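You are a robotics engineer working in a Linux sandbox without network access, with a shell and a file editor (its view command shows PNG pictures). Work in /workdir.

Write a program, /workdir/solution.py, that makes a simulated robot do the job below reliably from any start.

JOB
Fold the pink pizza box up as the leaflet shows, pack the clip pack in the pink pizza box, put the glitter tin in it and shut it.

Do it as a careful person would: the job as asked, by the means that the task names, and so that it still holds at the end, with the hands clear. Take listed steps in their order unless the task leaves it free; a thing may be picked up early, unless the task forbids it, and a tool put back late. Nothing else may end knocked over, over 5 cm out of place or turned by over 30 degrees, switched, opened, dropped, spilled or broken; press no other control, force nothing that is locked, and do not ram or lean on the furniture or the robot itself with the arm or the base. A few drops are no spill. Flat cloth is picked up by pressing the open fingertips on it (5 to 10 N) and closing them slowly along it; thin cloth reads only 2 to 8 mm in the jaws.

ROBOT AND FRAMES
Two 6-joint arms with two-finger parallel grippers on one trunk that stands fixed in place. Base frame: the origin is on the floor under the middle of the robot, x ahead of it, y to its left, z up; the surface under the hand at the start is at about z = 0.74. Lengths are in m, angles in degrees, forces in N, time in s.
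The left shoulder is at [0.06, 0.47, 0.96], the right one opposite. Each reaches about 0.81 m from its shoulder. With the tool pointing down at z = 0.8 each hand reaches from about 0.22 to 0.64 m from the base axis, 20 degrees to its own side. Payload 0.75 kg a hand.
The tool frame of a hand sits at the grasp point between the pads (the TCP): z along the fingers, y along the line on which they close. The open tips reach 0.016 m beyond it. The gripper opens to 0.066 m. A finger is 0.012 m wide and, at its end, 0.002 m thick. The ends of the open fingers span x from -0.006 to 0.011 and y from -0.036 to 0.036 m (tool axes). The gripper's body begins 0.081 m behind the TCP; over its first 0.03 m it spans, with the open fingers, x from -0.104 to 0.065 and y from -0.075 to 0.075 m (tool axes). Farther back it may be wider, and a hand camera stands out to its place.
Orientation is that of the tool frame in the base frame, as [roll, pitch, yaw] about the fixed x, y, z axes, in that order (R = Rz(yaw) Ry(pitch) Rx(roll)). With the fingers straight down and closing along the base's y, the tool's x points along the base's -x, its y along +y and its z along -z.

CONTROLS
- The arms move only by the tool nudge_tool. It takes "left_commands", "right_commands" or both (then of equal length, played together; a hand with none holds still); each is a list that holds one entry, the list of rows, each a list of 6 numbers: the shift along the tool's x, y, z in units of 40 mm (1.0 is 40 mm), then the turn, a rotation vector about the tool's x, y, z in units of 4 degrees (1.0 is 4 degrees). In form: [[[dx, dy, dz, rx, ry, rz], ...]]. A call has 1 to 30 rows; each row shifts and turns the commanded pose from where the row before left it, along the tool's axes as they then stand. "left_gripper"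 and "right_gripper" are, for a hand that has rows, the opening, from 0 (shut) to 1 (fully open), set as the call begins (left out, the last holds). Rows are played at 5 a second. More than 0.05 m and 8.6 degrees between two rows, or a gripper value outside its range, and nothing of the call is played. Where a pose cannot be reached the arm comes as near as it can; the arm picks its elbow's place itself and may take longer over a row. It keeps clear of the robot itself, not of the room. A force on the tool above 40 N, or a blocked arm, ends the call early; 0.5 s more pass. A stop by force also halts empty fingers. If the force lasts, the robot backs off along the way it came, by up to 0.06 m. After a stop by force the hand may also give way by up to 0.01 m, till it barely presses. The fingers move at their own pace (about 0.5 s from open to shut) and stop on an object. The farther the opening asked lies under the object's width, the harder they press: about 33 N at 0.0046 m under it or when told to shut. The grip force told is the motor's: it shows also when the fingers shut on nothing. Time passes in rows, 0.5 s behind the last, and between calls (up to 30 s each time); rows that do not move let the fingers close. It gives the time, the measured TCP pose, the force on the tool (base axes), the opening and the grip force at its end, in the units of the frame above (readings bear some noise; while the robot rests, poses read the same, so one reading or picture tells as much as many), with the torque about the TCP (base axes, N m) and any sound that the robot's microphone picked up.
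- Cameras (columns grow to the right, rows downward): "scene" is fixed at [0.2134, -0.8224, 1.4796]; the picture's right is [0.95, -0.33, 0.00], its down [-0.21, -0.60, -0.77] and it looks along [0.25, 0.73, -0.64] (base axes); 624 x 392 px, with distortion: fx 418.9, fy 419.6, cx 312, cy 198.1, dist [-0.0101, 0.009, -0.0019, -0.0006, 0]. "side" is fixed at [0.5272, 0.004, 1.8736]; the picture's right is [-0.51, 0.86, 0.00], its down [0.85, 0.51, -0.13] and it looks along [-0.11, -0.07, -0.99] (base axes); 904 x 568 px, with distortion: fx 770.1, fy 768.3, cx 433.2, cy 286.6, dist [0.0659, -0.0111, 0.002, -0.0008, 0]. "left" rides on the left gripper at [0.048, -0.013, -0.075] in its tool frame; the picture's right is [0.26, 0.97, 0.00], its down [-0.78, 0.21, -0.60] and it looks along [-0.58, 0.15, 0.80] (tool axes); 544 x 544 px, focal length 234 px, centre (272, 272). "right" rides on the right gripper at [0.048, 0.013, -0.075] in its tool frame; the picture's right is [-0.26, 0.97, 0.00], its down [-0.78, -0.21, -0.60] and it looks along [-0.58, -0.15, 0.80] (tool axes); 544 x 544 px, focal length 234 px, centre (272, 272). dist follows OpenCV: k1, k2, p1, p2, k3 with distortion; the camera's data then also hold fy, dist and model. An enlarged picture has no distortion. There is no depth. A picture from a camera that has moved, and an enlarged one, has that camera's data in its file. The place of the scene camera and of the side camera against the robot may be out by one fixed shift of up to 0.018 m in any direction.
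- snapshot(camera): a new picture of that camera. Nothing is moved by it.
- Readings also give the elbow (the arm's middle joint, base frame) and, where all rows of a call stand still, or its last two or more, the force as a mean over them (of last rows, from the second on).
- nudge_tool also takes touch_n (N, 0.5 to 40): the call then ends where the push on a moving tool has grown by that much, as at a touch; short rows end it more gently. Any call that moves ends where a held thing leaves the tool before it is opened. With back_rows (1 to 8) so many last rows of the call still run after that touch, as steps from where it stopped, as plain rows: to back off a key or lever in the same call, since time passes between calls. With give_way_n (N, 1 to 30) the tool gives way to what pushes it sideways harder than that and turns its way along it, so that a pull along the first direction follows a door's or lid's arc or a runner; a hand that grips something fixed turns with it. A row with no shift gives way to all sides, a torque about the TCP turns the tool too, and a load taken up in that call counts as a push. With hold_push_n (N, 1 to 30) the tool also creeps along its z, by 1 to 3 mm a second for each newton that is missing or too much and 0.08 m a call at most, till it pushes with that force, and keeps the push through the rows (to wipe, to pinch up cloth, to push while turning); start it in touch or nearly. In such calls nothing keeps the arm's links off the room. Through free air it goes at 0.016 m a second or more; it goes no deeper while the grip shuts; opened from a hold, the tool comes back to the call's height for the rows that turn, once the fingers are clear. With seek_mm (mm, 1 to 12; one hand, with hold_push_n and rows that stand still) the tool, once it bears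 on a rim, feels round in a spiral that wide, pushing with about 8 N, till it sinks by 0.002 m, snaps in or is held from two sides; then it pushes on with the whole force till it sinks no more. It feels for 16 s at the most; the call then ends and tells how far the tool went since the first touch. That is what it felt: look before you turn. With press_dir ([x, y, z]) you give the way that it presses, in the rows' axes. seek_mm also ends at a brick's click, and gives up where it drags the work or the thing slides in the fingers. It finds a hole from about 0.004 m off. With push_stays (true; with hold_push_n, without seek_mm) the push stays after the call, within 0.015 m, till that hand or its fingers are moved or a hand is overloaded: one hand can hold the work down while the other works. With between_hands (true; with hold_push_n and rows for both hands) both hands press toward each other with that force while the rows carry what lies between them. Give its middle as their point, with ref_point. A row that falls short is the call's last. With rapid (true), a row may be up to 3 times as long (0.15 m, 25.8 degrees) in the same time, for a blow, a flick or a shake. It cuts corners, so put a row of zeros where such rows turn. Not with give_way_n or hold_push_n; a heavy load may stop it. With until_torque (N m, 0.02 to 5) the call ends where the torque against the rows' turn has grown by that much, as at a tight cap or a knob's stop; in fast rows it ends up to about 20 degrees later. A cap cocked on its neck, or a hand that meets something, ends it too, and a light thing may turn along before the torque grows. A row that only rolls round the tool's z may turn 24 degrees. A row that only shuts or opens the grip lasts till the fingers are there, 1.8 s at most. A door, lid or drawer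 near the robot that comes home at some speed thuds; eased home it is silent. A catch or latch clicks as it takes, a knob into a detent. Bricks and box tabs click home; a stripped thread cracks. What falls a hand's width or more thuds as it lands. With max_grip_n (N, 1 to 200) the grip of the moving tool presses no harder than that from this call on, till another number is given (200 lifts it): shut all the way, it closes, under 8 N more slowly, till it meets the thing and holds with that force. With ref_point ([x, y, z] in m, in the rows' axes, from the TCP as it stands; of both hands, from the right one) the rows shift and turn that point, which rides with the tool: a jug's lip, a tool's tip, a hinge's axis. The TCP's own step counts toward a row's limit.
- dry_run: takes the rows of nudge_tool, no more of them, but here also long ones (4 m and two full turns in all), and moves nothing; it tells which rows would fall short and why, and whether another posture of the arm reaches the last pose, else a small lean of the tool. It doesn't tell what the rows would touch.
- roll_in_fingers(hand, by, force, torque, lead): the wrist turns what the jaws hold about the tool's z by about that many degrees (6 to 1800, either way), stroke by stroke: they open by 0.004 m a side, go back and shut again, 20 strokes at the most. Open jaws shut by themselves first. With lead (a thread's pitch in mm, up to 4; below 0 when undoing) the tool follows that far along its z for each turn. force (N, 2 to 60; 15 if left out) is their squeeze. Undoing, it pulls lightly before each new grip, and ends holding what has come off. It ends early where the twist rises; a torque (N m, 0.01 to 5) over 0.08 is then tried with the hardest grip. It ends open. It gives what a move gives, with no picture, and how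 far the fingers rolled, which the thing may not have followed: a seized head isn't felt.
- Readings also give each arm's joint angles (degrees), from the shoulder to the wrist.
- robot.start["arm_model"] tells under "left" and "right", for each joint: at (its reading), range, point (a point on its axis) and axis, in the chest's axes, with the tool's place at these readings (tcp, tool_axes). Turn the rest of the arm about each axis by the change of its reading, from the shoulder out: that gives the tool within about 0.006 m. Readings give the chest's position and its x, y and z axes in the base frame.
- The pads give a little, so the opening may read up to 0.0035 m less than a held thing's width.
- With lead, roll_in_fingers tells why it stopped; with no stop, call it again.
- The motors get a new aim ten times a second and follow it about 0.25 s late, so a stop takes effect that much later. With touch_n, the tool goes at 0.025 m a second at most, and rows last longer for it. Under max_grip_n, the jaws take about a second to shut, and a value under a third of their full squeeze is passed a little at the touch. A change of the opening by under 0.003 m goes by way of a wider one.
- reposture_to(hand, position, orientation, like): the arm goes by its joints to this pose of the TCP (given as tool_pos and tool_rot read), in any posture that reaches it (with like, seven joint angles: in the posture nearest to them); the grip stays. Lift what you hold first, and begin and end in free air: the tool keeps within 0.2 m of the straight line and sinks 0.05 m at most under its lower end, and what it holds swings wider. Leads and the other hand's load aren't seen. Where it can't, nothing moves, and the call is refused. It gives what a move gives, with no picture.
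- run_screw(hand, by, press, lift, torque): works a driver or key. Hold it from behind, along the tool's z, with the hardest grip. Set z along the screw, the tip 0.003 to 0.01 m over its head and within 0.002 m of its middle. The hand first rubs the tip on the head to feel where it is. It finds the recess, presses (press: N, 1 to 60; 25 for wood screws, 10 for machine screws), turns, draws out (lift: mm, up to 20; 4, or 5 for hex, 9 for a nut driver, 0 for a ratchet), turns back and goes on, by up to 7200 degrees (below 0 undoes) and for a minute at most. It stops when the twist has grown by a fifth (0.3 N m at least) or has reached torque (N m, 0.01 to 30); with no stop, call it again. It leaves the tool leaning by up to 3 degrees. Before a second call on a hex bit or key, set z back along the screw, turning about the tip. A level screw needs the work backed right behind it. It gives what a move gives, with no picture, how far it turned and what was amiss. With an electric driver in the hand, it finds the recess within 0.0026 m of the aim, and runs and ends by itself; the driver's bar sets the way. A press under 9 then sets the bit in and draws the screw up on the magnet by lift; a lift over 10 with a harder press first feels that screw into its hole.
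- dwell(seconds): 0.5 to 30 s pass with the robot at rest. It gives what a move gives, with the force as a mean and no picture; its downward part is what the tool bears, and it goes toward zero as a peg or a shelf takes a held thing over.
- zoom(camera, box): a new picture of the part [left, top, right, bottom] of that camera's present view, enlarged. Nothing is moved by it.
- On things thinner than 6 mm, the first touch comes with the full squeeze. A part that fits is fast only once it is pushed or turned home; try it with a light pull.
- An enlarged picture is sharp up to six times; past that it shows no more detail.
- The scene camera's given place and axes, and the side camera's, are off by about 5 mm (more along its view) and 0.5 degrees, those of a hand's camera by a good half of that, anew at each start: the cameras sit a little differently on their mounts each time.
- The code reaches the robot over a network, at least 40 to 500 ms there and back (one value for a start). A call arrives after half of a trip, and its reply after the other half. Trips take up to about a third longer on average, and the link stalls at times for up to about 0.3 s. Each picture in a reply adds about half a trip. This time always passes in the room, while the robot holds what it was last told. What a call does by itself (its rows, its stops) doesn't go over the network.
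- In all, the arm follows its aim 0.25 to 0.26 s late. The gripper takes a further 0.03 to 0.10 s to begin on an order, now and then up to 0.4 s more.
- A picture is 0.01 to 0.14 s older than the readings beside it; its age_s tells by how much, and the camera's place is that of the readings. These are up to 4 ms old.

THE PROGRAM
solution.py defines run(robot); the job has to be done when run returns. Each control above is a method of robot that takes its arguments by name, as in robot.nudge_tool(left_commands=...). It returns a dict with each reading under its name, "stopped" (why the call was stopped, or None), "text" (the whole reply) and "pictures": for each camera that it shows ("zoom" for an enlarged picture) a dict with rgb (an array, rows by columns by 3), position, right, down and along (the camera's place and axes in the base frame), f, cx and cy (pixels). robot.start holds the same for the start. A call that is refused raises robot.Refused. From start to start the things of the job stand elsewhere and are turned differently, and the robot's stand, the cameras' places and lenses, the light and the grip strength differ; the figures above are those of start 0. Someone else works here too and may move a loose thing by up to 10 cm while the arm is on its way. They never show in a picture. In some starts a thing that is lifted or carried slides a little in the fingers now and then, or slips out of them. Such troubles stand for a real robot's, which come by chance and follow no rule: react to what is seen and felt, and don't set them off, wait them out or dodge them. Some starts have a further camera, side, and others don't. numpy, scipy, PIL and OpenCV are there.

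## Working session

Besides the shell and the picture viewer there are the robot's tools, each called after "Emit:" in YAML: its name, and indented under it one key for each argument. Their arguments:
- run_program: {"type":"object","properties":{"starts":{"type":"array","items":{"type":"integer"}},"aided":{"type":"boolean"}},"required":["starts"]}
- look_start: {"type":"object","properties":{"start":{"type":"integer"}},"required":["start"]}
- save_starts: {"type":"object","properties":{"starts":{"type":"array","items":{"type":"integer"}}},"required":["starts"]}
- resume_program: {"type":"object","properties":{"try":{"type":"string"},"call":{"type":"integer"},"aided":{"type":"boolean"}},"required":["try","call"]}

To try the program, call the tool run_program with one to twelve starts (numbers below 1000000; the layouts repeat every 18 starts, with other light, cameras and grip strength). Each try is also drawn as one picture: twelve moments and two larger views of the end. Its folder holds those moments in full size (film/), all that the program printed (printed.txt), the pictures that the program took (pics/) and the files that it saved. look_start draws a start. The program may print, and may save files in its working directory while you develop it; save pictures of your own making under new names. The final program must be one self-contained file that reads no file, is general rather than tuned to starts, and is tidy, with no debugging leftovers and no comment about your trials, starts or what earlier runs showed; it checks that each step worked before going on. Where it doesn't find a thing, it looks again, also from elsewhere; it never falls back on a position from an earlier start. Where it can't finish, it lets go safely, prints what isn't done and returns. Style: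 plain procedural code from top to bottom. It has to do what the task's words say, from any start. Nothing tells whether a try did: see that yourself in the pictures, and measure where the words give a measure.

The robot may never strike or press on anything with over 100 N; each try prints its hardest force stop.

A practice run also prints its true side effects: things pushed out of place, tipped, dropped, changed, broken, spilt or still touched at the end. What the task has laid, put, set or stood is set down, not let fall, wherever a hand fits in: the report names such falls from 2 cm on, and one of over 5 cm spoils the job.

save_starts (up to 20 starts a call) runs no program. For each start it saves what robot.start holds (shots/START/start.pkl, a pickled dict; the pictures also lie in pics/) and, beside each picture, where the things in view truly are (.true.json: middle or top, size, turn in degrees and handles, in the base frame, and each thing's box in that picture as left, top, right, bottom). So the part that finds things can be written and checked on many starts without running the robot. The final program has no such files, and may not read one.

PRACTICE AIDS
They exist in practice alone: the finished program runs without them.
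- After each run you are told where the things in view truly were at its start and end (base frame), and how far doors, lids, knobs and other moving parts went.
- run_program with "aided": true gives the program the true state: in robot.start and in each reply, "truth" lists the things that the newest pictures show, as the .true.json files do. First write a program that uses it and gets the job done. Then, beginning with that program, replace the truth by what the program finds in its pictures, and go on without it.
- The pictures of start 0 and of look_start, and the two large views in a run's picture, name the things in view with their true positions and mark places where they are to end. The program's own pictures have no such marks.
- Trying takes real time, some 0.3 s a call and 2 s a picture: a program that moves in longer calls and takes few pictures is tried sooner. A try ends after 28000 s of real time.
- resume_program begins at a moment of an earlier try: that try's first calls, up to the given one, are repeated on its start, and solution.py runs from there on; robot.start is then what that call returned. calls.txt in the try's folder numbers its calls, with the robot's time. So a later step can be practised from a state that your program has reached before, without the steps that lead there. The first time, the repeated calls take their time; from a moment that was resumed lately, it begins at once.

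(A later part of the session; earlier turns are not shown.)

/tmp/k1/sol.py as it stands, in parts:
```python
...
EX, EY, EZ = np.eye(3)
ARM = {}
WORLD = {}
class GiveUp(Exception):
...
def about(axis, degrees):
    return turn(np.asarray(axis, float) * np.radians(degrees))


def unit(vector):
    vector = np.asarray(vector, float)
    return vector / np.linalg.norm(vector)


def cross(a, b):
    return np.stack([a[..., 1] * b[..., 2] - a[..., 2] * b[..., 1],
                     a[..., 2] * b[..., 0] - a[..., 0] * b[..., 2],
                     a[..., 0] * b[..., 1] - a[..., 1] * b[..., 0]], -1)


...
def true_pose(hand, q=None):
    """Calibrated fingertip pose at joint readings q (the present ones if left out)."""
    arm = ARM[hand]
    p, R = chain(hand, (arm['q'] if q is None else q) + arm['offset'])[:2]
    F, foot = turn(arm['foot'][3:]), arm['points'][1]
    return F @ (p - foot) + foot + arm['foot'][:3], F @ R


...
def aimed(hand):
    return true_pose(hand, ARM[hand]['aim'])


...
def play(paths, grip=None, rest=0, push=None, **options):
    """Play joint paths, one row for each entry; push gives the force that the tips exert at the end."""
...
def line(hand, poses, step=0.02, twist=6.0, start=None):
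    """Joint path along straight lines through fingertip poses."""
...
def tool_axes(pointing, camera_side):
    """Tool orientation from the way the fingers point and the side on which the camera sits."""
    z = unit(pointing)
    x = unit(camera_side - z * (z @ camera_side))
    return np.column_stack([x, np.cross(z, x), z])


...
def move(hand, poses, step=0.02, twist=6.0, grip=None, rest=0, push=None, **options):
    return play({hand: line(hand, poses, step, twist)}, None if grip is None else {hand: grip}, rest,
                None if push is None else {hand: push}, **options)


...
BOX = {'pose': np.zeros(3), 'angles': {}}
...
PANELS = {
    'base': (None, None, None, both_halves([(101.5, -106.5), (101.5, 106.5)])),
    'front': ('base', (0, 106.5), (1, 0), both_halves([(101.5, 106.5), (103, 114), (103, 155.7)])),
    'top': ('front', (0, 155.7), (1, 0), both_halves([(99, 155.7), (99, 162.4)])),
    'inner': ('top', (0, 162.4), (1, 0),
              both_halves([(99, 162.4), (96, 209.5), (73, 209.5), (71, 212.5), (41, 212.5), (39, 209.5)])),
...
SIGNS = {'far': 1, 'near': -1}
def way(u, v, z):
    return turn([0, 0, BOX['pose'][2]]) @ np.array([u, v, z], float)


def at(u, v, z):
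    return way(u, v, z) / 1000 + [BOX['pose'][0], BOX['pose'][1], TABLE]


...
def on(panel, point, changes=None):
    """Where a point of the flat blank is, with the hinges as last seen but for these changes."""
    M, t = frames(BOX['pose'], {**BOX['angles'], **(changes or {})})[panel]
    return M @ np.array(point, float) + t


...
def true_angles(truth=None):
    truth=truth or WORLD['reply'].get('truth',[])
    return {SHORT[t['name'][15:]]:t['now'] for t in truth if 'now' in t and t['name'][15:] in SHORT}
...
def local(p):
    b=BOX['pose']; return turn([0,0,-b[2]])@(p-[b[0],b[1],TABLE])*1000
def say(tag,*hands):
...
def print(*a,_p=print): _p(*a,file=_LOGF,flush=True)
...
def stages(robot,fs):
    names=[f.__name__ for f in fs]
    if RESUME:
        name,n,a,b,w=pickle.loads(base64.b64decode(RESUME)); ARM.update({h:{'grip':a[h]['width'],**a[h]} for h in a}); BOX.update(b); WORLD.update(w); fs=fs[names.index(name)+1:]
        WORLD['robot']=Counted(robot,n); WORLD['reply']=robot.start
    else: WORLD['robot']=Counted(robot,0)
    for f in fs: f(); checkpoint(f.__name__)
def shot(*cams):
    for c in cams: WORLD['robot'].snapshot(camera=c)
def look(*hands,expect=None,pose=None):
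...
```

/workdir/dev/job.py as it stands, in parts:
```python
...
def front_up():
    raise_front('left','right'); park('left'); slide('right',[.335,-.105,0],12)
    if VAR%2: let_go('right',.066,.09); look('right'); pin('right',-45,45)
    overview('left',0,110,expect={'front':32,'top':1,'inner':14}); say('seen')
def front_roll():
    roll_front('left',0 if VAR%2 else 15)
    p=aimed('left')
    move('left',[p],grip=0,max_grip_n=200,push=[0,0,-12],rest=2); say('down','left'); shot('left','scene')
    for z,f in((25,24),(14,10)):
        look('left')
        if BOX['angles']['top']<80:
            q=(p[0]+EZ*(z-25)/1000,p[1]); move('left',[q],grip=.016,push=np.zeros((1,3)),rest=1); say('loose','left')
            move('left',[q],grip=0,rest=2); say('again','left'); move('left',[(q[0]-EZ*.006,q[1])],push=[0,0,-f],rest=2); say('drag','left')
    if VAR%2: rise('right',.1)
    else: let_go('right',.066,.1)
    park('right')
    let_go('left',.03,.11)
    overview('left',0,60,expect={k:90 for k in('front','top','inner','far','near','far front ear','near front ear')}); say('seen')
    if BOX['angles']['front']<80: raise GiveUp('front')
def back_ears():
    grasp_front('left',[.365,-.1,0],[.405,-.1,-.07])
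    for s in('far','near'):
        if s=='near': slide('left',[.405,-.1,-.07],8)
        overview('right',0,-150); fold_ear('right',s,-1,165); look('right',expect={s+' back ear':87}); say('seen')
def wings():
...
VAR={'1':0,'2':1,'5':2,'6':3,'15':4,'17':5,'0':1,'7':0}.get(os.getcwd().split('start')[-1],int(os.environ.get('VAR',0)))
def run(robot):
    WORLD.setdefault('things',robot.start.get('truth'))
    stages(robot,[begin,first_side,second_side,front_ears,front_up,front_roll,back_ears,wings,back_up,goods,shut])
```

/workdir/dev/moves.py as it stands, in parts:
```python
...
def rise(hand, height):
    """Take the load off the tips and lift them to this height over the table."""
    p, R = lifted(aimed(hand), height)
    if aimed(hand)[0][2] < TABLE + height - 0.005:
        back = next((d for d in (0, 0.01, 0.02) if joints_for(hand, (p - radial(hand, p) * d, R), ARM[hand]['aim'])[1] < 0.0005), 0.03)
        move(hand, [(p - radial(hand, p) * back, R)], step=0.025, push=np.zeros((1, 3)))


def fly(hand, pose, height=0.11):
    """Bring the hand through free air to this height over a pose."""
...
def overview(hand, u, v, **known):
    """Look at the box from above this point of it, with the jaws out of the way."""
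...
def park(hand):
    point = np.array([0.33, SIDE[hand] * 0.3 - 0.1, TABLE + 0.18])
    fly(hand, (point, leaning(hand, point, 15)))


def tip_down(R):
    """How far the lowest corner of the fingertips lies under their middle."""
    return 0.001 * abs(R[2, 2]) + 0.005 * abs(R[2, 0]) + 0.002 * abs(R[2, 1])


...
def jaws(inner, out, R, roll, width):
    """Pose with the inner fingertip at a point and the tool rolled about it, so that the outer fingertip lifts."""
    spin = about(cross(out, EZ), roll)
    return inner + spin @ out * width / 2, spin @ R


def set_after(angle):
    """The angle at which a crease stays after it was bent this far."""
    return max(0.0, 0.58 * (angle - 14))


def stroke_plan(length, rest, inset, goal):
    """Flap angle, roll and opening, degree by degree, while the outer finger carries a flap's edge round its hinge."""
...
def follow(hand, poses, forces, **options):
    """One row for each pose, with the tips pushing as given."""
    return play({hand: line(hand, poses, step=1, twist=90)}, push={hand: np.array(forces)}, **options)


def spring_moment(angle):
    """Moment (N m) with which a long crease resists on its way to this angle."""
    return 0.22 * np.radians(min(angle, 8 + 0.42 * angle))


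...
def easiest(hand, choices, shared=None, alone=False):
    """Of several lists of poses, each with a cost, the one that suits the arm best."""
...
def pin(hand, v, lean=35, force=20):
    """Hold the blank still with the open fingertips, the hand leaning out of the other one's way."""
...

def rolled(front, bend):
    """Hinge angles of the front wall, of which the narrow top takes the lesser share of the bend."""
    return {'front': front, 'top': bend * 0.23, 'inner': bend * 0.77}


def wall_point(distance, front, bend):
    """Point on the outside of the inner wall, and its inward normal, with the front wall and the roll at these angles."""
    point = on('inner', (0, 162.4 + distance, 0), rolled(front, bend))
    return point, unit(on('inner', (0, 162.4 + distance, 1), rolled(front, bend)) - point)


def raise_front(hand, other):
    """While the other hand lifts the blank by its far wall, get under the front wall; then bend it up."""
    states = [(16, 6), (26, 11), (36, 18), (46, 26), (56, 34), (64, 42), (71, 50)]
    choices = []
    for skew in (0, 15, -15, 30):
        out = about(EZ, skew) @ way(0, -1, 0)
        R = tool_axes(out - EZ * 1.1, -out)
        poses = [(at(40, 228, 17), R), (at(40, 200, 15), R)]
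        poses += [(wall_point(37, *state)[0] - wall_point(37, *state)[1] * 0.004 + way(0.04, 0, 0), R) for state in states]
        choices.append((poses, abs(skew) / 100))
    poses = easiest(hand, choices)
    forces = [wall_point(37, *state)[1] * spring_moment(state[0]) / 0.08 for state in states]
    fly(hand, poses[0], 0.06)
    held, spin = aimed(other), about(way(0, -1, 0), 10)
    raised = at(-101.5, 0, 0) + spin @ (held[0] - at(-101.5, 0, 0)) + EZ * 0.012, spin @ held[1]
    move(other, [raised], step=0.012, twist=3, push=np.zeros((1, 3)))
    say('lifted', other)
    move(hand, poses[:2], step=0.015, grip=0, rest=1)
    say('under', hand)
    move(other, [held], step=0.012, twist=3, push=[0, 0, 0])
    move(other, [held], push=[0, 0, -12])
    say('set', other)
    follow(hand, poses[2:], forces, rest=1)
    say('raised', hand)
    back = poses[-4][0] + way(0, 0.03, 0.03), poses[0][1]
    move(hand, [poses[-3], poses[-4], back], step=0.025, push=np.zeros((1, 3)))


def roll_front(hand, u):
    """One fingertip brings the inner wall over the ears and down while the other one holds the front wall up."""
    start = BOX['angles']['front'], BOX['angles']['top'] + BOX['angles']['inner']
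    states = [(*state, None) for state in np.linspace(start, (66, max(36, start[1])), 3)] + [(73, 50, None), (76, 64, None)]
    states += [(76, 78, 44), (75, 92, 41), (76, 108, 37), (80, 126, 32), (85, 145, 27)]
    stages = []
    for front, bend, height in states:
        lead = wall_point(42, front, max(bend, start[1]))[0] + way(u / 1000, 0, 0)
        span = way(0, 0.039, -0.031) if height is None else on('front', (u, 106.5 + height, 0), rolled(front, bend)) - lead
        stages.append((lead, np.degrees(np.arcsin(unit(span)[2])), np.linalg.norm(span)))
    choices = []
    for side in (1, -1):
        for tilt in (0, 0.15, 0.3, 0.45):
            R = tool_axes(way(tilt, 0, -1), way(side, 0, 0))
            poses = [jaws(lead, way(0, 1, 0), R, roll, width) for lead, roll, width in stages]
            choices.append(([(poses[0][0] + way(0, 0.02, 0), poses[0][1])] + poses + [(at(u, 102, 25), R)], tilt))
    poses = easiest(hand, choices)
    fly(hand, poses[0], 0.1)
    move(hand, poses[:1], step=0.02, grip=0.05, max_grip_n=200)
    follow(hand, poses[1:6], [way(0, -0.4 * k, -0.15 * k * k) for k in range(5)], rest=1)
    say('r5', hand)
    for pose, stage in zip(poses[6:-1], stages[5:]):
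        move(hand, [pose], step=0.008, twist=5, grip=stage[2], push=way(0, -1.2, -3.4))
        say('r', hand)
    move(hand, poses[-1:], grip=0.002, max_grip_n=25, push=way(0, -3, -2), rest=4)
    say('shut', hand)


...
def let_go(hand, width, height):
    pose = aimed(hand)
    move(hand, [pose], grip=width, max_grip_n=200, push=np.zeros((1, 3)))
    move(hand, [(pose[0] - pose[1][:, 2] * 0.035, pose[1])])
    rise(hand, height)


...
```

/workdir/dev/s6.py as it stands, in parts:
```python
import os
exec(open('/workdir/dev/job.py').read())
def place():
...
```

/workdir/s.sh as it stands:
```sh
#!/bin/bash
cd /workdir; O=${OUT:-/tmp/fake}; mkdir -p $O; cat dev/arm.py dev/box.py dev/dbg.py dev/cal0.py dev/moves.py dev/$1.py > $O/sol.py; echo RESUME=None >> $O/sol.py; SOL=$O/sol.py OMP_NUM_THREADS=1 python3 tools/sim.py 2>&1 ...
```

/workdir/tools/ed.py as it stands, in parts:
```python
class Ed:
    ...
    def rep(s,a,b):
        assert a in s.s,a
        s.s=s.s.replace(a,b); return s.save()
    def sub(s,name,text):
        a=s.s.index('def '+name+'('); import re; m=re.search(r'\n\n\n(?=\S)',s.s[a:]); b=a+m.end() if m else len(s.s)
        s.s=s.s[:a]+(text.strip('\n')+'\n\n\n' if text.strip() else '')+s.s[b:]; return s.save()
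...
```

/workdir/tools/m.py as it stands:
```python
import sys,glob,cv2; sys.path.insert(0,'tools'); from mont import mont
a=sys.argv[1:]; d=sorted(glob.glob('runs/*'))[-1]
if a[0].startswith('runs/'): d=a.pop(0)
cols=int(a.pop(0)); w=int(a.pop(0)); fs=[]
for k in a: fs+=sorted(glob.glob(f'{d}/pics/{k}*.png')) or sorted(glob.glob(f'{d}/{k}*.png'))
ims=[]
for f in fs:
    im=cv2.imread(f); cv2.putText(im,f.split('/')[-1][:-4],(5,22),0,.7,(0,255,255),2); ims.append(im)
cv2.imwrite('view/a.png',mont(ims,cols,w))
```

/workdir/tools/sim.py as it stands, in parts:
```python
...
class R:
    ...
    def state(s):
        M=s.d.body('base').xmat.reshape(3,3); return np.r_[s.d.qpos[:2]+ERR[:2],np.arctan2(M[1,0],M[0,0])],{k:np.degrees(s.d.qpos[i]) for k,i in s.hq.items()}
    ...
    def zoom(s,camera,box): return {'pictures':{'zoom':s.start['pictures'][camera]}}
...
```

```bash
cd /workdir; ls runs/031_start17/pics | tail -30 | tr '\n' ' '; python3 tools/m.py runs/031_start17 2 700 229 230 241
```

```text
131_right.json 131_right.png 142_right.json 142_right.png 155_right.json 155_right.png 158_left.json 158_left.png 166_left.json 166_left.png 178_left.json 178_left.png 185_left.json 185_left.png 194_left.json 194_left.png 210_right.json 210_right.png 217_left.json 217_left.png 229_left.json 229_left.png 230_scene.json 230_scene.png 231_left.json 231_left.png 232_left.json 232_left.png 241_left.json 241_left.png 
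```

View /workdir/view/a.png

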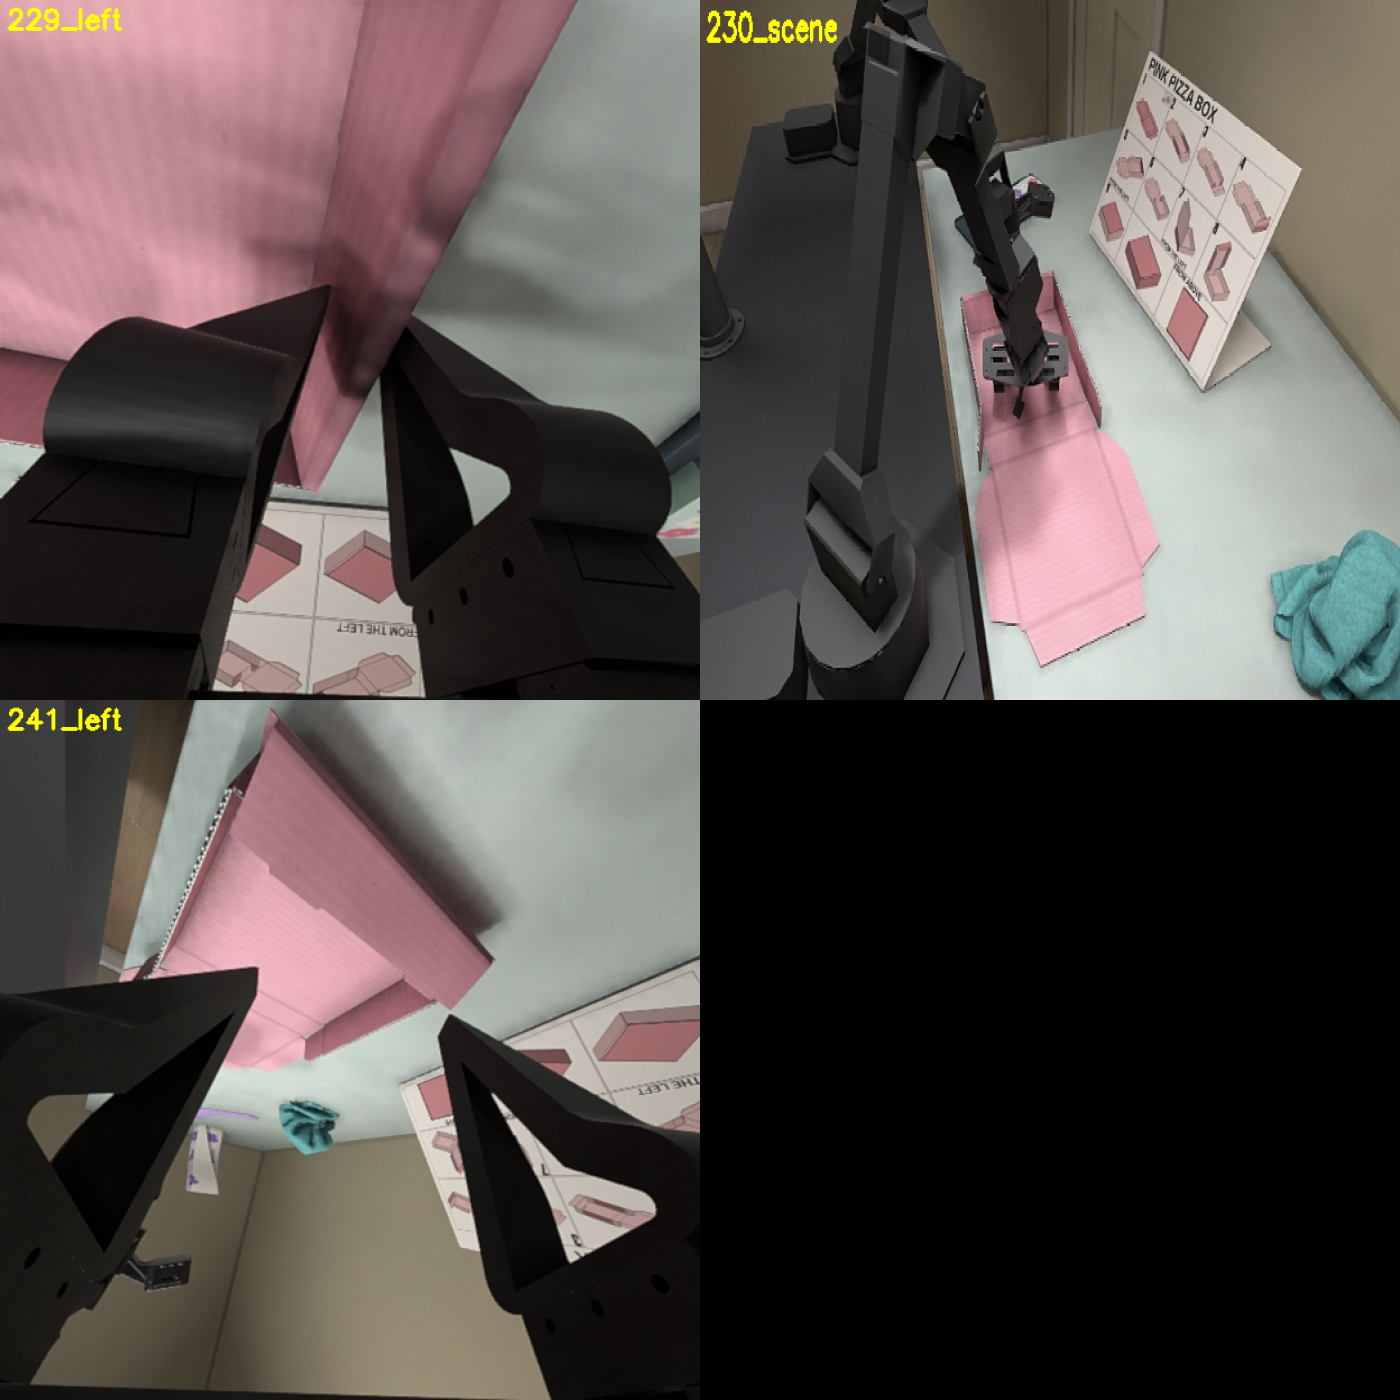

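```bash
cd /workdir; cp dev/moves.py /tmp/moves_031.py; cp dev/job.py /tmp/job_031.py; cat tools/ed.py; PYTHONPATH=tools python3 - <<'E'
from ed import Ed
e=Ed('dev/moves.py')
e.sub('stroke','''def catch_edge(hand, edge, out, R, width, press, level):
    """Set the outer fingertip on the table, draw it against a flat-lying edge and put the weight on the inner one."""
    def pose(gap, height, roll):
        return jaws(edge + out * gap + EZ * height - about(cross(out, EZ), roll) @ out * width, out, R, roll, width)
    move(hand, [pose(0.006, 0.014, -5)], step=0.02, twist=7.5, grip=width, max_grip_n=200)
    poses = [pose(0.006, 0.004, -5), pose(0.006, 0, -5), pose(0.002, 0, -5), pose(0, 0, -5), pose(0, 0, -5)]
    poses += [pose(0, 0, level), pose(0, 0, level)]
    return follow(hand, poses, [-EZ * down - out * pull for down, pull in ((0, 0), (7, 0), (7, 3), (7, 7), (7, 7), (12, 6), (press, 3))])


def first_stroke(hand, hinge, out, R, length, press, squeeze, level, top, inset=0.009):
    """Lift a flat-lying flap by its edge, with the inner fingertip standing on the card."""
    inner, width = hinge - out * inset + EZ * (0.003 + tip_down(R)), inset + length
    if level is None:
        inset = 0.007
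        inner, width = hinge - out * inset + EZ * (0.003 + tip_down(R)), inset + length
        move(hand, [jaws(inner + EZ * 0.012, out, R, -1.94, width + 0.009)], step=0.02, twist=7.5, grip=width + 0.009, max_grip_n=200)
        move(hand, [jaws(inner + EZ * height, out, R, -1.94, width + 0.009) for height in (0.005, 0.001, 0, 0)], push=np.outer([0, 0, -10, -press], EZ))
        move(hand, [jaws(inner, out, R, -1.94, width)], grip=width - 0.016, max_grip_n=squeeze, rest=2)
        rolls = [-4.4, -4.4, -1.4]
    else:
        catch_edge(hand, hinge + out * length + EZ * tip_down(R), out, R, width, press, level)
        rolls = [level]
    before = local(true_pose(hand)[0]), ARM[hand]['width']
    rolls += list(np.linspace(0, top, 2 + int(top / 6))[1:])
    follow(hand, [jaws(inner, out, R, roll, width - 0.002) for roll in rolls], [-EZ * press], grip={hand: width - 0.016}, max_grip_n=squeeze)
    return inner, before


def ease_off(hand, inner, out, R):
    """Take the load off the rolled fingers, open them and lift them clear."""
    roll = np.degrees(np.arcsin(-true_pose(hand)[1][:, 2] @ -out))
    move(hand, [jaws(inner, out, R, roll, ARM[hand]['width'])], push=[0, 0, -7], max_grip_n=6)
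    move(hand, [jaws(inner, out, R, roll * part, 0.066) for part in (0.8, 0.6)], step=0.04, twist=8.4, grip=0.066)
    move(hand, [jaws(inner + EZ * 0.008, out, R, roll * 0.4, 0.066), jaws(inner + EZ * 0.05, out, R, 0, 0.066)],
         step=0.03, twist=8.4, push=np.zeros((1, 3)), max_grip_n=200)


def stroke(hand, inner, out, R, steps, press):
    """One stroke, with the inner fingertip standing on the card while the outer one carries the flap's edge."""
    wide = min(0.066, steps[0, 2] + 0.009)
    move(hand, [jaws(inner + EZ * 0.012, out, R, -2, wide)], step=0.02, twist=7.5, grip=wide, max_grip_n=200)
    poses = [jaws(inner + EZ * height, out, R, -2, wide) for height in (0.005, 0.001, 0, 0)]
    if not (move(hand, poses, push=np.outer([0, 0, -10, -press], EZ))
            and move(hand, [jaws(inner, out, R, -2, steps[0, 2])], grip=steps[0, 2] - (0.016 if steps[0, 0] < 12 else 0.008), max_grip_n=12, rest=1)):
        return steps[0, 0]
    shift, done = max(ARM[hand]['width'] - steps[0, 2] - 0.002, -0.005), 0
    upright = int(np.argmax(steps[:, 1] > steps[-1, 1] - 0.1))
    ends = [upright] + [int(k) for k in np.linspace(upright, len(steps) - 1, 1 + int(np.ceil((len(steps) - upright - 4) / 28)))[1:]]
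    for end in ends:
        rows = np.linspace(done, end, 3 if done else 7).astype(int)[1:]
        poses = [jaws(inner, out, R, steps[k, 1], steps[k, 2] + shift) for k in rows]
        if not move(hand, poses, twist=8.4, grip=min(ARM[hand]['grip'], steps[end, 2] + shift - 0.006), max_grip_n=15):
            WORLD['cut'] = True
            break
        done = end
        if ARM[hand]['width'] > steps[end, 2] + shift + 0.005:
            break
    say('a%.0f w%.0f' % (steps[done, 0], steps[done, 2] * 1000), hand)
    return steps[done, 0]
''')
e.sub('crease','''def stroke_tool(hand, inner, out, steps):
    """The tool's orientation, as upright as the arm's reach allows, for a stroke."""
    along, choices = cross(EZ, out), []
    for tilt in (0, 0.08, -0.08, 0.15, -0.15, 0.3, -0.3, 0.45, -0.45):
        for side in (1, -1):
            R = tool_axes(along * tilt - EZ, along * side)
            some = [(0, -2, steps[0, 2])] + list(steps[::8]) + [steps[-1]]
            choices.append(([jaws(inner, out, R, 0, 0)] + [jaws(inner, out, R, roll, width) for _, roll, width in some],
                            abs(tilt) * (3 if steps[0, 0] < 5 else 1) + 0.2 * (R[:, 0] @ aimed(hand)[1][:, 0] < 0)))
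    return easiest(hand, choices)[0][1]


TESTS = [(12, None), (12, -2.3), (8, -2.3), (16, -2.3), (5, -2.3), (8, None), (12, -3.1), (12, -1.4)]


def crease(hand, name, spot, goal):
    """Bend a flat-lying flap up, stroke by stroke, until it stays at the goal angle."""
    point, axis, outline = PANELS[name][1:]
    outward = np.array([-axis[1], axis[0]])
    length = max((np.array(outline) - point) @ outward) / 1000
    place = np.array(point) + spot * np.abs(axis)
    away = (at(*place, 0) - ARM[hand]['points'][1]) * [1, 1, 0]
    press = 25 - max(0, -way(*outward, 0) @ unit(away)) * 0.6 / (away @ away)
    expected, tries = 0, [TESTS[1], TESTS[2], TESTS[0], TESTS[3]] * 3
    for attempt in range(10):
        if attempt:
            look(hand, expect={name: expected}); say('SEEN')
        rest, out = max(0, BOX['angles'].get(name, 0)), way(*outward, 0)
        if rest > goal:
            return
        inset = 0.009 if rest < 5 else min(0.058 - length * np.cos(np.radians(rest)), length + 0.002)
        steps = stroke_plan(length, rest, inset, 38 if rest < 5 else min(176, goal / 0.58 + 32))
        R = stroke_tool(hand, at(*place, 3) - out * inset, out, steps)
        if not attempt or R[:, 0] @ aimed(hand)[1][:, 0] < 0.5:
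            fly(hand, (at(*place, 0), R), 0.06)
            look(hand)
            out = way(*outward, 0)
        if not attempt and name in SIGNS and WORLD.get('test'):
            scores = []
            for G, level in TESTS:
                inner, before = first_stroke(hand, at(*place, 0), out, R, length, press + 4 * (G > 12), G, level, 10)
                a, w, u = true_angles().get(name, -1), ARM[hand]['width'], local(true_pose(hand)[0])[0]
                move(hand, [aimed(hand)], rest=4)
                scores.append(true_angles().get(name, -1))
                print('T', G, level, 'tilt%.2f u%.1f z%.1f w%.1f -> a%.1f u%.1f w%.1f -> a%.1f w%.1f' % (R[:, 2] @ cross(EZ, out), abs(before[0][0]), before[0][2], before[1] * 1000, a, abs(u), w * 1000, scores[-1], ARM[hand]['width'] * 1000))
                ease_off(hand, inner, out, R)
                look(hand)
                out = way(*outward, 0)
            tries = [TESTS[k] for k in np.argsort(scores)[::-1][:5]] * 2
        if rest < 5:
            G, level = tries.pop(0)
            inner = first_stroke(hand, at(*place, 0), out, R, length, press + 4 * (G > 12), G, level, 33)[0]
            say('first %s %s' % (G, level), hand)
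            expected = 12
        else:
            inner = at(*place, 3) - out * inset + EZ * tip_down(R)
            expected = max(expected, set_after(stroke(hand, inner, out, R, steps, press - 4 * (rest > 12))))
        ease_off(hand, inner, out, R)
        if WORLD.pop('cut', False): press -= 3
    raise GiveUp('the %s does not stay up' % name)
''')
e.rep("""    move(hand, poses[-1:], grip=0.002, max_grip_n=25, push=way(0, -3, -2), rest=4)
    say('shut', hand)
""","""    move(hand, poses[-1:], grip=0.022, push=way(0, -2, -1))
    say('half', hand)
    return poses[-1][1]


def seat_tabs(hand, u, R, rolls):
    \"\"\"Squeeze the foot of the rolled wall, rocking the fingers so that the tabs ride over the floor and drop in.\"\"\"
    def pose(roll, width, height=12):
        return jaws(at(u, 108, height), way(0, -1, 0), R, roll, width)
    move(hand, [pose(rolls[0], 0.027)], step=0.008, grip=0.027, max_grip_n=200, push=way(0, -2, -1))
    say('low', hand)
    move(hand, [pose(rolls[0], 0.022)], grip=0, push=np.zeros((1, 3)), rest=2)
    say('shut', hand)
    for roll in rolls[1:]:
        if ARM[hand]['width'] > 0.012 or roll < 0:
            move(hand, [pose(roll, ARM[hand]['width'])], twist=4, rest=1)
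            say('rock%d' % roll, hand)
    move(hand, [pose(0, ARM[hand]['width'], 10)], max_grip_n=10, push=[0, 0, -12], rest=1)
    say('down', hand)
""")
e=Ed('dev/job.py')
e.sub('front_roll','''def front_roll():
    for attempt in range(2):
        R=roll_front('left',0)
        seat_tabs('left',0,R,[[-5,7,-6,9,-6],[0,9,-6,12,-6]][(VAR+attempt)%2])
        if ARM['left']['width']>.013:
            shot('left'); WORLD['robot'].zoom(camera='left',box=[140,120,400,380])
            p=aimed('left'); move('left',[p],grip=.028,max_grip_n=200,push=np.zeros((1,3)))
            rise('right',.03); T=tool_axes(way(0,1.2,-1),way(0,1,0))
            move('right',[(at(56,55,25),T),(at(56,62,11),T)],grip=0); say('pincer','right')
            for f in(6,14,22):
                play({'left':line('left',[p],1),'right':line('right',[(at(56,78+f*.7,11),T)],1)},push={'left':way(0,-f,0),'right':way(0,f,0)},rest=2); say('pinc','right','left')
                if true_angles().get('inner',0)>80: break
            play({'left':line('left',[p],1),'right':line('right',[(at(56,85,11),T)],1)},grip={'left':0},push={'left':np.zeros(3),'right':np.zeros(3)},rest=2,max_grip_n=15); say('pinc','left')
            move('right',[(at(0,-45,40),T)]); move('left',[p],push=[0,0,-12],rest=1); say('down','left'); pin('right',-45,45)
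        let_go('left',.03,.11)
        overview('left',0,60,expect={k:90 for k in('front','top','inner','far','near','far front ear','near front ear')}); say('seen')
        if BOX['angles']['front']>80: break
    else: raise GiveUp('front')
    rise('right',.1); park('right')
''')
e.rep("    if VAR%2: let_go","    let_go")
e.rep("    stages(robot,[begin,first_side,second_side,front_ears,front_up,front_roll,back_ears,wings,back_up,goods,shut])","""    WORLD['test']=1
    try: stages(robot,[begin,first_side,second_side,front_ears,front_up,front_roll,back_ears,wings,back_up,goods,shut])
    except GiveUp:
        import traceback; print(traceback.format_exc()[-900:])""")
E
for k in 0 1; do VAR=$k MUF=2 OUT=/tmp/k$k ./s.sh s6 > /tmp/o$k.txt & done; wait; tail -n 14 /tmp/o0.txt /tmp/o1.txt | cut -c1-140
```

```text
class Ed:
    def __init__(s,f): s.f='/workdir/'+f; s.s=open(s.f).read()
    def rep(s,a,b):
        assert a in s.s,a
        s.s=s.s.replace(a,b); return s.save()
    def sub(s,name,text):
        a=s.s.index('def '+name+'('); import re; m=re.search(r'\n\n\n(?=\S)',s.s[a:]); b=a+m.end() if m else len(s.s)
        s.s=s.s[:a]+(text.strip('\n')+'\n\n\n' if text.strip() else '')+s.s[b:]; return s.save()
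    def save(s): open(s.f,'w').write(s.s); return s
==> /tmp/o0.txt <==
  File "<string>", line 22, in front_roll
NameError: name 'VAR' is not defined
CP begin 2
CP place 5
easiest left roll_front 5 0.39 room 8 ease 0.83
r5      t16 l 2,107,68 e2,-0,-0 F-6,12,6 w50.1 far=84 fbe=-2.0 ffe=88 front=76 inner=17 near=84 nbe=-2.0 nfe=88 top=44 B336,-105,-0
r       t17 l 1,101,56 e1,2,-3 F-5,9,10 w50.1 front=73 top=64 B336,-105,-0
r       t18 l 1,100,50 e1,1,-3 F-7,13,6 w50.1 top=77 B336,-105,-0
r       t19 l 1,97,43 e1,1,-3 F-7,14,6 w45.3 far=90 ffe=89 front=75 near=90 nfe=89 top=90 B336,-105,-0
r       t20 l 1,93,34 e1,-1,-2 F-7,15,6 w39.7 front=85 inner=41 top=83 B336,-105,-0
r       t22 l 1,94,26 e1,-1,-1 F-10,23,8 w31.0 front=89 inner=51 top=94 B335,-105,-0
half    t23 l -0,97,27 e-0,-5,2 F11,-22,-6 w22.4 front=88 inner=74 top=80 B335,-105,-0
 sim t=23 calls=14 real 6s {}
 end front=88 top=80 inner=74 far=89 ffe=90 fbe=-2 near=89 nfe=90 nbe=-2

==> /tmp/o1.txt <==
  File "<string>", line 22, in front_roll
NameError: name 'VAR' is not defined
CP begin 2
CP place 5
easiest left roll_front 5 0.39 room 8 ease 0.83
r5      t16 l 2,107,68 e2,-0,-0 F-6,12,6 w50.1 far=84 fbe=-2.0 ffe=88 front=76 inner=17 near=84 nbe=-2.0 nfe=88 top=44 B336,-105,-0
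r       t17 l 1,101,56 e1,2,-3 F-5,9,10 w50.1 front=73 top=64 B336,-105,-0
r       t18 l 1,100,50 e1,1,-3 F-7,13,6 w50.1 top=77 B336,-105,-0
r       t19 l 1,97,43 e1,1,-3 F-7,14,6 w45.3 far=90 ffe=89 front=75 near=90 nfe=89 top=90 B336,-105,-0
r       t20 l 1,93,34 e1,-1,-2 F-7,15,6 w39.7 front=85 inner=41 top=83 B336,-105,-0
r       t22 l 1,94,26 e1,-1,-1 F-10,23,8 w31.0 front=89 inner=51 top=94 B335,-105,-0
half    t23 l -0,97,27 e-0,-5,2 F11,-22,-6 w22.4 front=88 inner=74 top=80 B335,-105,-0
 sim t=23 calls=14 real 6s {}
 end front=88 top=80 inner=74 far=89 ffe=90 fbe=-2 near=89 nfe=90 nbe=-2Traceback (most recent call last):
  File "<stdin>", line 169, in <module>
  File "/workdir/tools/ed.py", line 4, in rep
    assert a in s.s,a
           ^^^^^^^^
AssertionError:     stages(robot,[begin,first_side,second_side,front_ears,front_up,front_roll,back_ears,wings,back_up,goods,shut])
```

```bash
cd /workdir; python3 - <<'E'
new=open('dev/job.py').read(); old=open('/tmp/job_031.py').read()
s=new.rstrip()+'\n'+old[old.index('def back_ears'):]
s=s.replace("    stages(robot,[begin,first_side,second_side,front_ears,front_up,front_roll,back_ears,wings,back_up,goods,shut])","""    WORLD['test']=1
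    try: stages(robot,[begin,first_side,second_side,front_ears,front_up,front_roll,back_ears,wings,back_up,goods,shut])
    except GiveUp:
        import traceback; print(traceback.format_exc()[-900:])""")
s=s.replace('\ndef ','\n\n\ndef ').replace('\nVAR=','\n\n\nVAR=')
open('dev/job.py','w').write(s)
E
for k in 0 1; do VAR=$k MUF=1.4 OUT=/tmp/k$k ./s.sh s6 > /tmp/o$k.txt & done; wait; tail -n 12 /tmp/o0.txt /tmp/o1.txt | cut -c1-140
```

```text
==> /tmp/o0.txt <==
r       t20 l -0,93,34 e-0,-1,-2 F-8,16,6 w39.7 front=87 inner=31 top=91 B335,-105,-0
r       t22 l -1,94,25 e-1,-1,-2 F-10,23,7 w31.0 front=89 inner=51 top=94 B335,-105,-0
half    t23 l -1,97,26 e-1,-5,1 F11,-22,-6 w22.4 inner=69 top=85 B335,-105,0
low     t24 l -1,94,19 e-1,-1,8 F-14,29,15 w27.6 front=90 inner=61 top=92 B335,-105,0
shut    t25 l 4,101,18 e4,4,7 F7,-13,3 w8.3 inner=91 top=90 B338,-107,-1
rock-6  t27 l 4,101,18 e4,-3,6 F11,-21,-4 w8.3  B338,-107,-0
rock-6  t28 l 4,101,18 e4,-3,6 F10,-19,-3 w8.3  B338,-107,-0
down    t29 l 4,101,17 e4,-3,7 F8,-16,10 w8.8  B338,-107,-0
seen    t35  B338,-107,-0
CP front_roll 27
 sim t=41 calls=27 real 12s {'click': 24}
 end front=89 top=89 inner=90 far=90 ffe=90 fbe=-2 near=90 nfe=90 nbe=-2

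==> /tmp/o1.txt <==
r       t20 l -0,93,34 e-0,-1,-2 F-8,16,6 w39.7 front=87 inner=31 top=91 B335,-105,-0
r       t22 l -1,94,25 e-1,-1,-2 F-10,23,7 w31.0 front=89 inner=51 top=94 B335,-105,-0
half    t23 l -1,97,26 e-1,-5,1 F11,-22,-6 w22.4 inner=69 top=85 B335,-105,0
low     t24 l -0,93,28 e-0,-1,16 F-16,32,24 w28.0 front=90 inner=57 B335,-105,-0
shut    t25 l 3,100,26 e3,3,14 F0,0,12 w8.4 far=90 inner=90 top=90 B337,-108,-0
rock-6  t27 l 4,100,26 e4,-3,14 F-12,25,17 w8.5  B337,-108,-0
rock-6  t28 l 4,100,25 e4,-3,14 F-11,23,16 w8.4  B337,-108,-0
down    t29 l 4,100,24 e4,-3,14 F5,-10,17 w9.0  B337,-108,-0
seen    t35 front=89 B337,-108,-0
CP front_roll 27
 sim t=41 calls=27 real 11s {'click': 24}
 end front=89 top=89 inner=90 far=90 ffe=90 fbe=-2 near=90 nfe=90 nbe=-2
```

```bash
cd /workdir; PYTHONPATH=tools python3 - <<'E'
from ed import Ed
e=Ed('dev/moves.py')
e.sub('rolled','''def rolled(front, bend):
    """Hinge angles of the front wall: the crease next to it gives first, until the narrow top lies level."""
    top = min(max(bend / 2, bend - 13), 94)
    return {'front': front, 'top': top, 'inner': bend - top}
''')
e.rep("states = [(16, 6), (26, 11), (36, 18), (46, 26), (56, 34), (64, 42), (71, 50)]","states = [(front, 13) for front in (13, 24, 36, 48, 60, 72, 82)]")
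e.rep("(wall_point(37, *state)[0] - wall_point(37, *state)[1] * 0.004","(wall_point(33, *state)[0] - wall_point(33, *state)[1] * 0.004")
e.rep("wall_point(37, *state)[1] * spring_moment(state[0]) / 0.08","wall_point(33, *state)[1] * 1.5")
e.sub('spring_moment','')
e.sub('roll_front','''def roll_front(hand, u):
    """One fingertip brings the inner wall over the ears and down while the other one holds the front wall up."""
    start = BOX['angles']['front'], BOX['angles']['top'] + BOX['angles']['inner']
    states = [(*state, None) for state in np.linspace(start, (86, max(24, start[1])), 5)]
    states += [(88, 40, None), (88, 55, None), (87, 70, 46), (87, 85, 43), (87, 106, 37), (88, 127, 28), (89, 143, 19), (89, 154, 13)]
    stages = []
    for front, bend, height in states:
        lead = wall_point(39, front, max(bend, start[1]))[0] + way(u / 1000, 0, 0)
        span = way(0, 0.043, -0.028) if height is None else on('front', (u, 106.5 + height, 0), rolled(front, bend)) - lead
        stages.append((lead, np.degrees(np.arcsin(unit(span)[2])), np.linalg.norm(span)))
    choices = []
    for side in (1, -1):
        for tilt in (0, 0.15, 0.3, 0.45):
            R = tool_axes(way(tilt, 0, -1), way(side, 0, 0))
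            poses = [jaws(lead, way(0, 1, 0), R, roll, width) for lead, roll, width in stages]
            choices.append(([(poses[0][0] + way(0, 0.02, 0), poses[0][1])] + poses + [(at(u, 102, 12), R)], tilt))
    poses = easiest(hand, choices)
    fly(hand, poses[0], 0.1)
    move(hand, poses[:1], step=0.02, grip=0.051, max_grip_n=200)
    pushes = [wall_point(39, *state[:2])[1] * 2 for state in states]
    follow(hand, poses[1:11], pushes[:10], rest=1)
    say('r5', hand)
    for pose, stage in zip(poses[11:-1], stages[10:]):
        move(hand, [pose], step=0.008, twist=5, grip=stage[2], push=way(0, -1.2, -2))
        say('r', hand)
    return poses[-1][1]
''')
e.rep("""    move(hand, [pose(rolls[0], 0.027)], step=0.008, grip=0.027, max_grip_n=200, push=way(0, -2, -1))
    say('low', hand)
""","")
e.rep("grip=0, push=np.zeros((1, 3)), rest=2)\n    say('shut'","grip=0, max_grip_n=200, push=np.zeros((1, 3)), rest=2)\n    say('shut'")
e.rep("""    for roll in rolls[1:]:
        if ARM[hand]['width'] > 0.012 or roll < 0:
            move(hand, [pose(roll, ARM[hand]['width'])], twist=4, rest=1)
            say('rock%d' % roll, hand)
""","""    for roll in rolls[1:]:
        if ARM[hand]['width'] > 0.012:
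            for angle in (roll, -5):
                move(hand, [pose(angle, ARM[hand]['width'])], twist=4, rest=1)
                say('rock%d' % angle, hand)
""")
e=Ed('dev/job.py')
e.rep("[[-5,7,-6,9,-6],[0,9,-6,12,-6]]","[[-3,7,10],[2,9,12]]")
E
for k in 0 1; do VAR=$k MUF=1.4 OUT=/tmp/k$k ./s.sh s6 > /tmp/o$k.txt & done; wait; tail -n 14 /tmp/o0.txt /tmp/o1.txt | cut -c1-140
(DV=3 DZ=2 MUF=1.1 EAR=89 OUT=/tmp/k0 ./s.sh s6 > /tmp/o0.txt &  DV=-3 DZ=-2 MUF=1.1 SIDE=82 OUT=/tmp/k1 ./s.sh s6 > /tmp/o1.txt; wait) ; tail -n 12 /tmp/o0.txt /tmp/o1.txt | cut -c1-140
```

```text
==> /tmp/o0.txt <==
CP begin 2
CP place 5
easiest left roll_front 5 0.21 room 5 ease 0.88
r5      t17 l 0,88,38 e0,1,-3 F-9,18,5 w51.0 far=91 fbe=-2.0 ffe=93 front=90 inner=15 near=91 nbe=-2.0 nfe=93 top=93 B336,-106,-0
r       t18 l 0,88,29 e0,-1,-1 F-9,21,6 w40.2 ffe=90 inner=35 nfe=90 B336,-106,-0
r       t19 l 1,90,20 e1,-2,-0 F3,-5,8 w32.9 inner=50 B336,-106,-0
r       t20 l 1,94,20 e1,-1,4 F8,-16,-0 w27.1 front=88 inner=61 top=90 B336,-106,-0
shut    t21 l 2,102,19 e2,5,7 F-15,30,17 w8.3 front=90 inner=90 B336,-106,-0
down    t22 l 2,102,18 e2,-2,8 F6,-13,12 w8.8  B336,-106,-0
seen    t29 far=90 near=90 B336,-106,-0
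CP front_roll 21
 sim t=34 calls=21 real 7s {'click': 21}
 end front=89 top=89 inner=90 far=90 ffe=90 fbe=-2 near=90 nfe=90 nbe=-2

==> /tmp/o1.txt <==
CP begin 2
CP place 5
easiest left roll_front 5 0.21 room 5 ease 0.88
r5      t17 l 0,88,38 e0,1,-3 F-9,18,5 w51.0 far=91 fbe=-2.0 ffe=93 front=90 inner=15 near=91 nbe=-2.0 nfe=93 top=93 B336,-106,-0
r       t18 l 0,88,29 e0,-1,-1 F-9,21,6 w40.2 ffe=90 inner=35 nfe=90 B336,-106,-0
r       t19 l 1,90,20 e1,-2,-0 F3,-5,8 w32.9 inner=50 B336,-106,-0
r       t20 l 1,94,20 e1,-1,4 F8,-16,-0 w27.1 front=88 inner=61 top=90 B336,-106,-0
shut    t21 l 2,102,19 e2,5,6 F-14,27,17 w8.3 front=90 inner=90 B336,-106,-0
down    t22 l 2,102,17 e2,-2,7 F-9,19,24 w8.8  B336,-106,-0
seen    t29 far=90 near=90 B336,-106,-0
CP front_roll 21
 sim t=34 calls=21 real 8s {'click': 20}
 end front=89 top=89 inner=90 far=90 ffe=90 fbe=-2 near=90 nfe=90 nbe=-2
==> /tmp/o0.txt <==
CP place 5
easiest left roll_front 5 0.21 room 5 ease 0.90
r5      t17 l -0,87,38 e-0,0,-3 F-9,17,5 w51.1 far=91 fbe=-2.0 ffe=92 front=87 inner=16 near=91 nbe=-2.0 nfe=92 top=92 B335,-102,0
r       t18 l -1,88,29 e-1,-1,-1 F-9,20,6 w40.3 ffe=90 front=89 inner=34 nfe=90 top=94 B335,-102,0
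r       t19 l -1,90,20 e-1,-2,-0 F3,-5,8 w32.9 front=90 inner=49 B335,-102,0
r       t20 l -1,92,17 e-1,-3,2 F10,-19,-4 w27.0 front=89 inner=60 top=91 B335,-102,0
shut    t21 l 0,100,16 e0,3,5 F-13,26,14 w8.3 front=90 inner=90 B335,-102,-0
down    t22 l 0,100,16 e0,-4,6 F8,-17,9 w8.9 top=90 B335,-102,-0
seen    t29  B335,-102,-0
CP front_roll 21
 sim t=34 calls=21 real 8s {'click': 20}
 end front=89 top=89 inner=90 far=90 ffe=90 fbe=-2 near=90 nfe=90 nbe=-2

==> /tmp/o1.txt <==
CP place 5
easiest left roll_front 5 0.22 room 5 ease 0.87
r5      t17 l 1,89,37 e1,2,-4 F-9,19,5 w51.0 far=89 fbe=-2.0 ffe=96 front=90 inner=42 near=89 nbe=-2.0 nfe=96 top=72 B335,-107,-0
r       t18 l 1,91,33 e1,2,3 F-12,27,12 w40.7 ffe=93 inner=46 nfe=93 top=80 B335,-107,-0
r       t19 l 4,94,24 e4,3,3 F1,1,14 w33.3 far=90 ffe=92 inner=51 near=90 nfe=92 top=91 B335,-107,-0
r       t20 l 4,98,22 e4,3,7 F6,-10,4 w27.5 ffe=91 inner=60 nfe=91 B335,-107,-0
shut    t21 l 6,105,21 e6,8,10 F-15,32,20 w8.3 ffe=90 inner=90 nfe=90 B337,-108,-0
down    t23 l 7,106,18 e7,2,8 F7,-10,13 w8.9  B337,-109,-0
seen    t29 top=89 B337,-109,-0
CP front_roll 21
 sim t=34 calls=21 real 7s {'click': 21}
 end front=89 top=89 inner=90 far=90 ffe=90 fbe=-2 near=90 nfe=90 nbe=-2
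```

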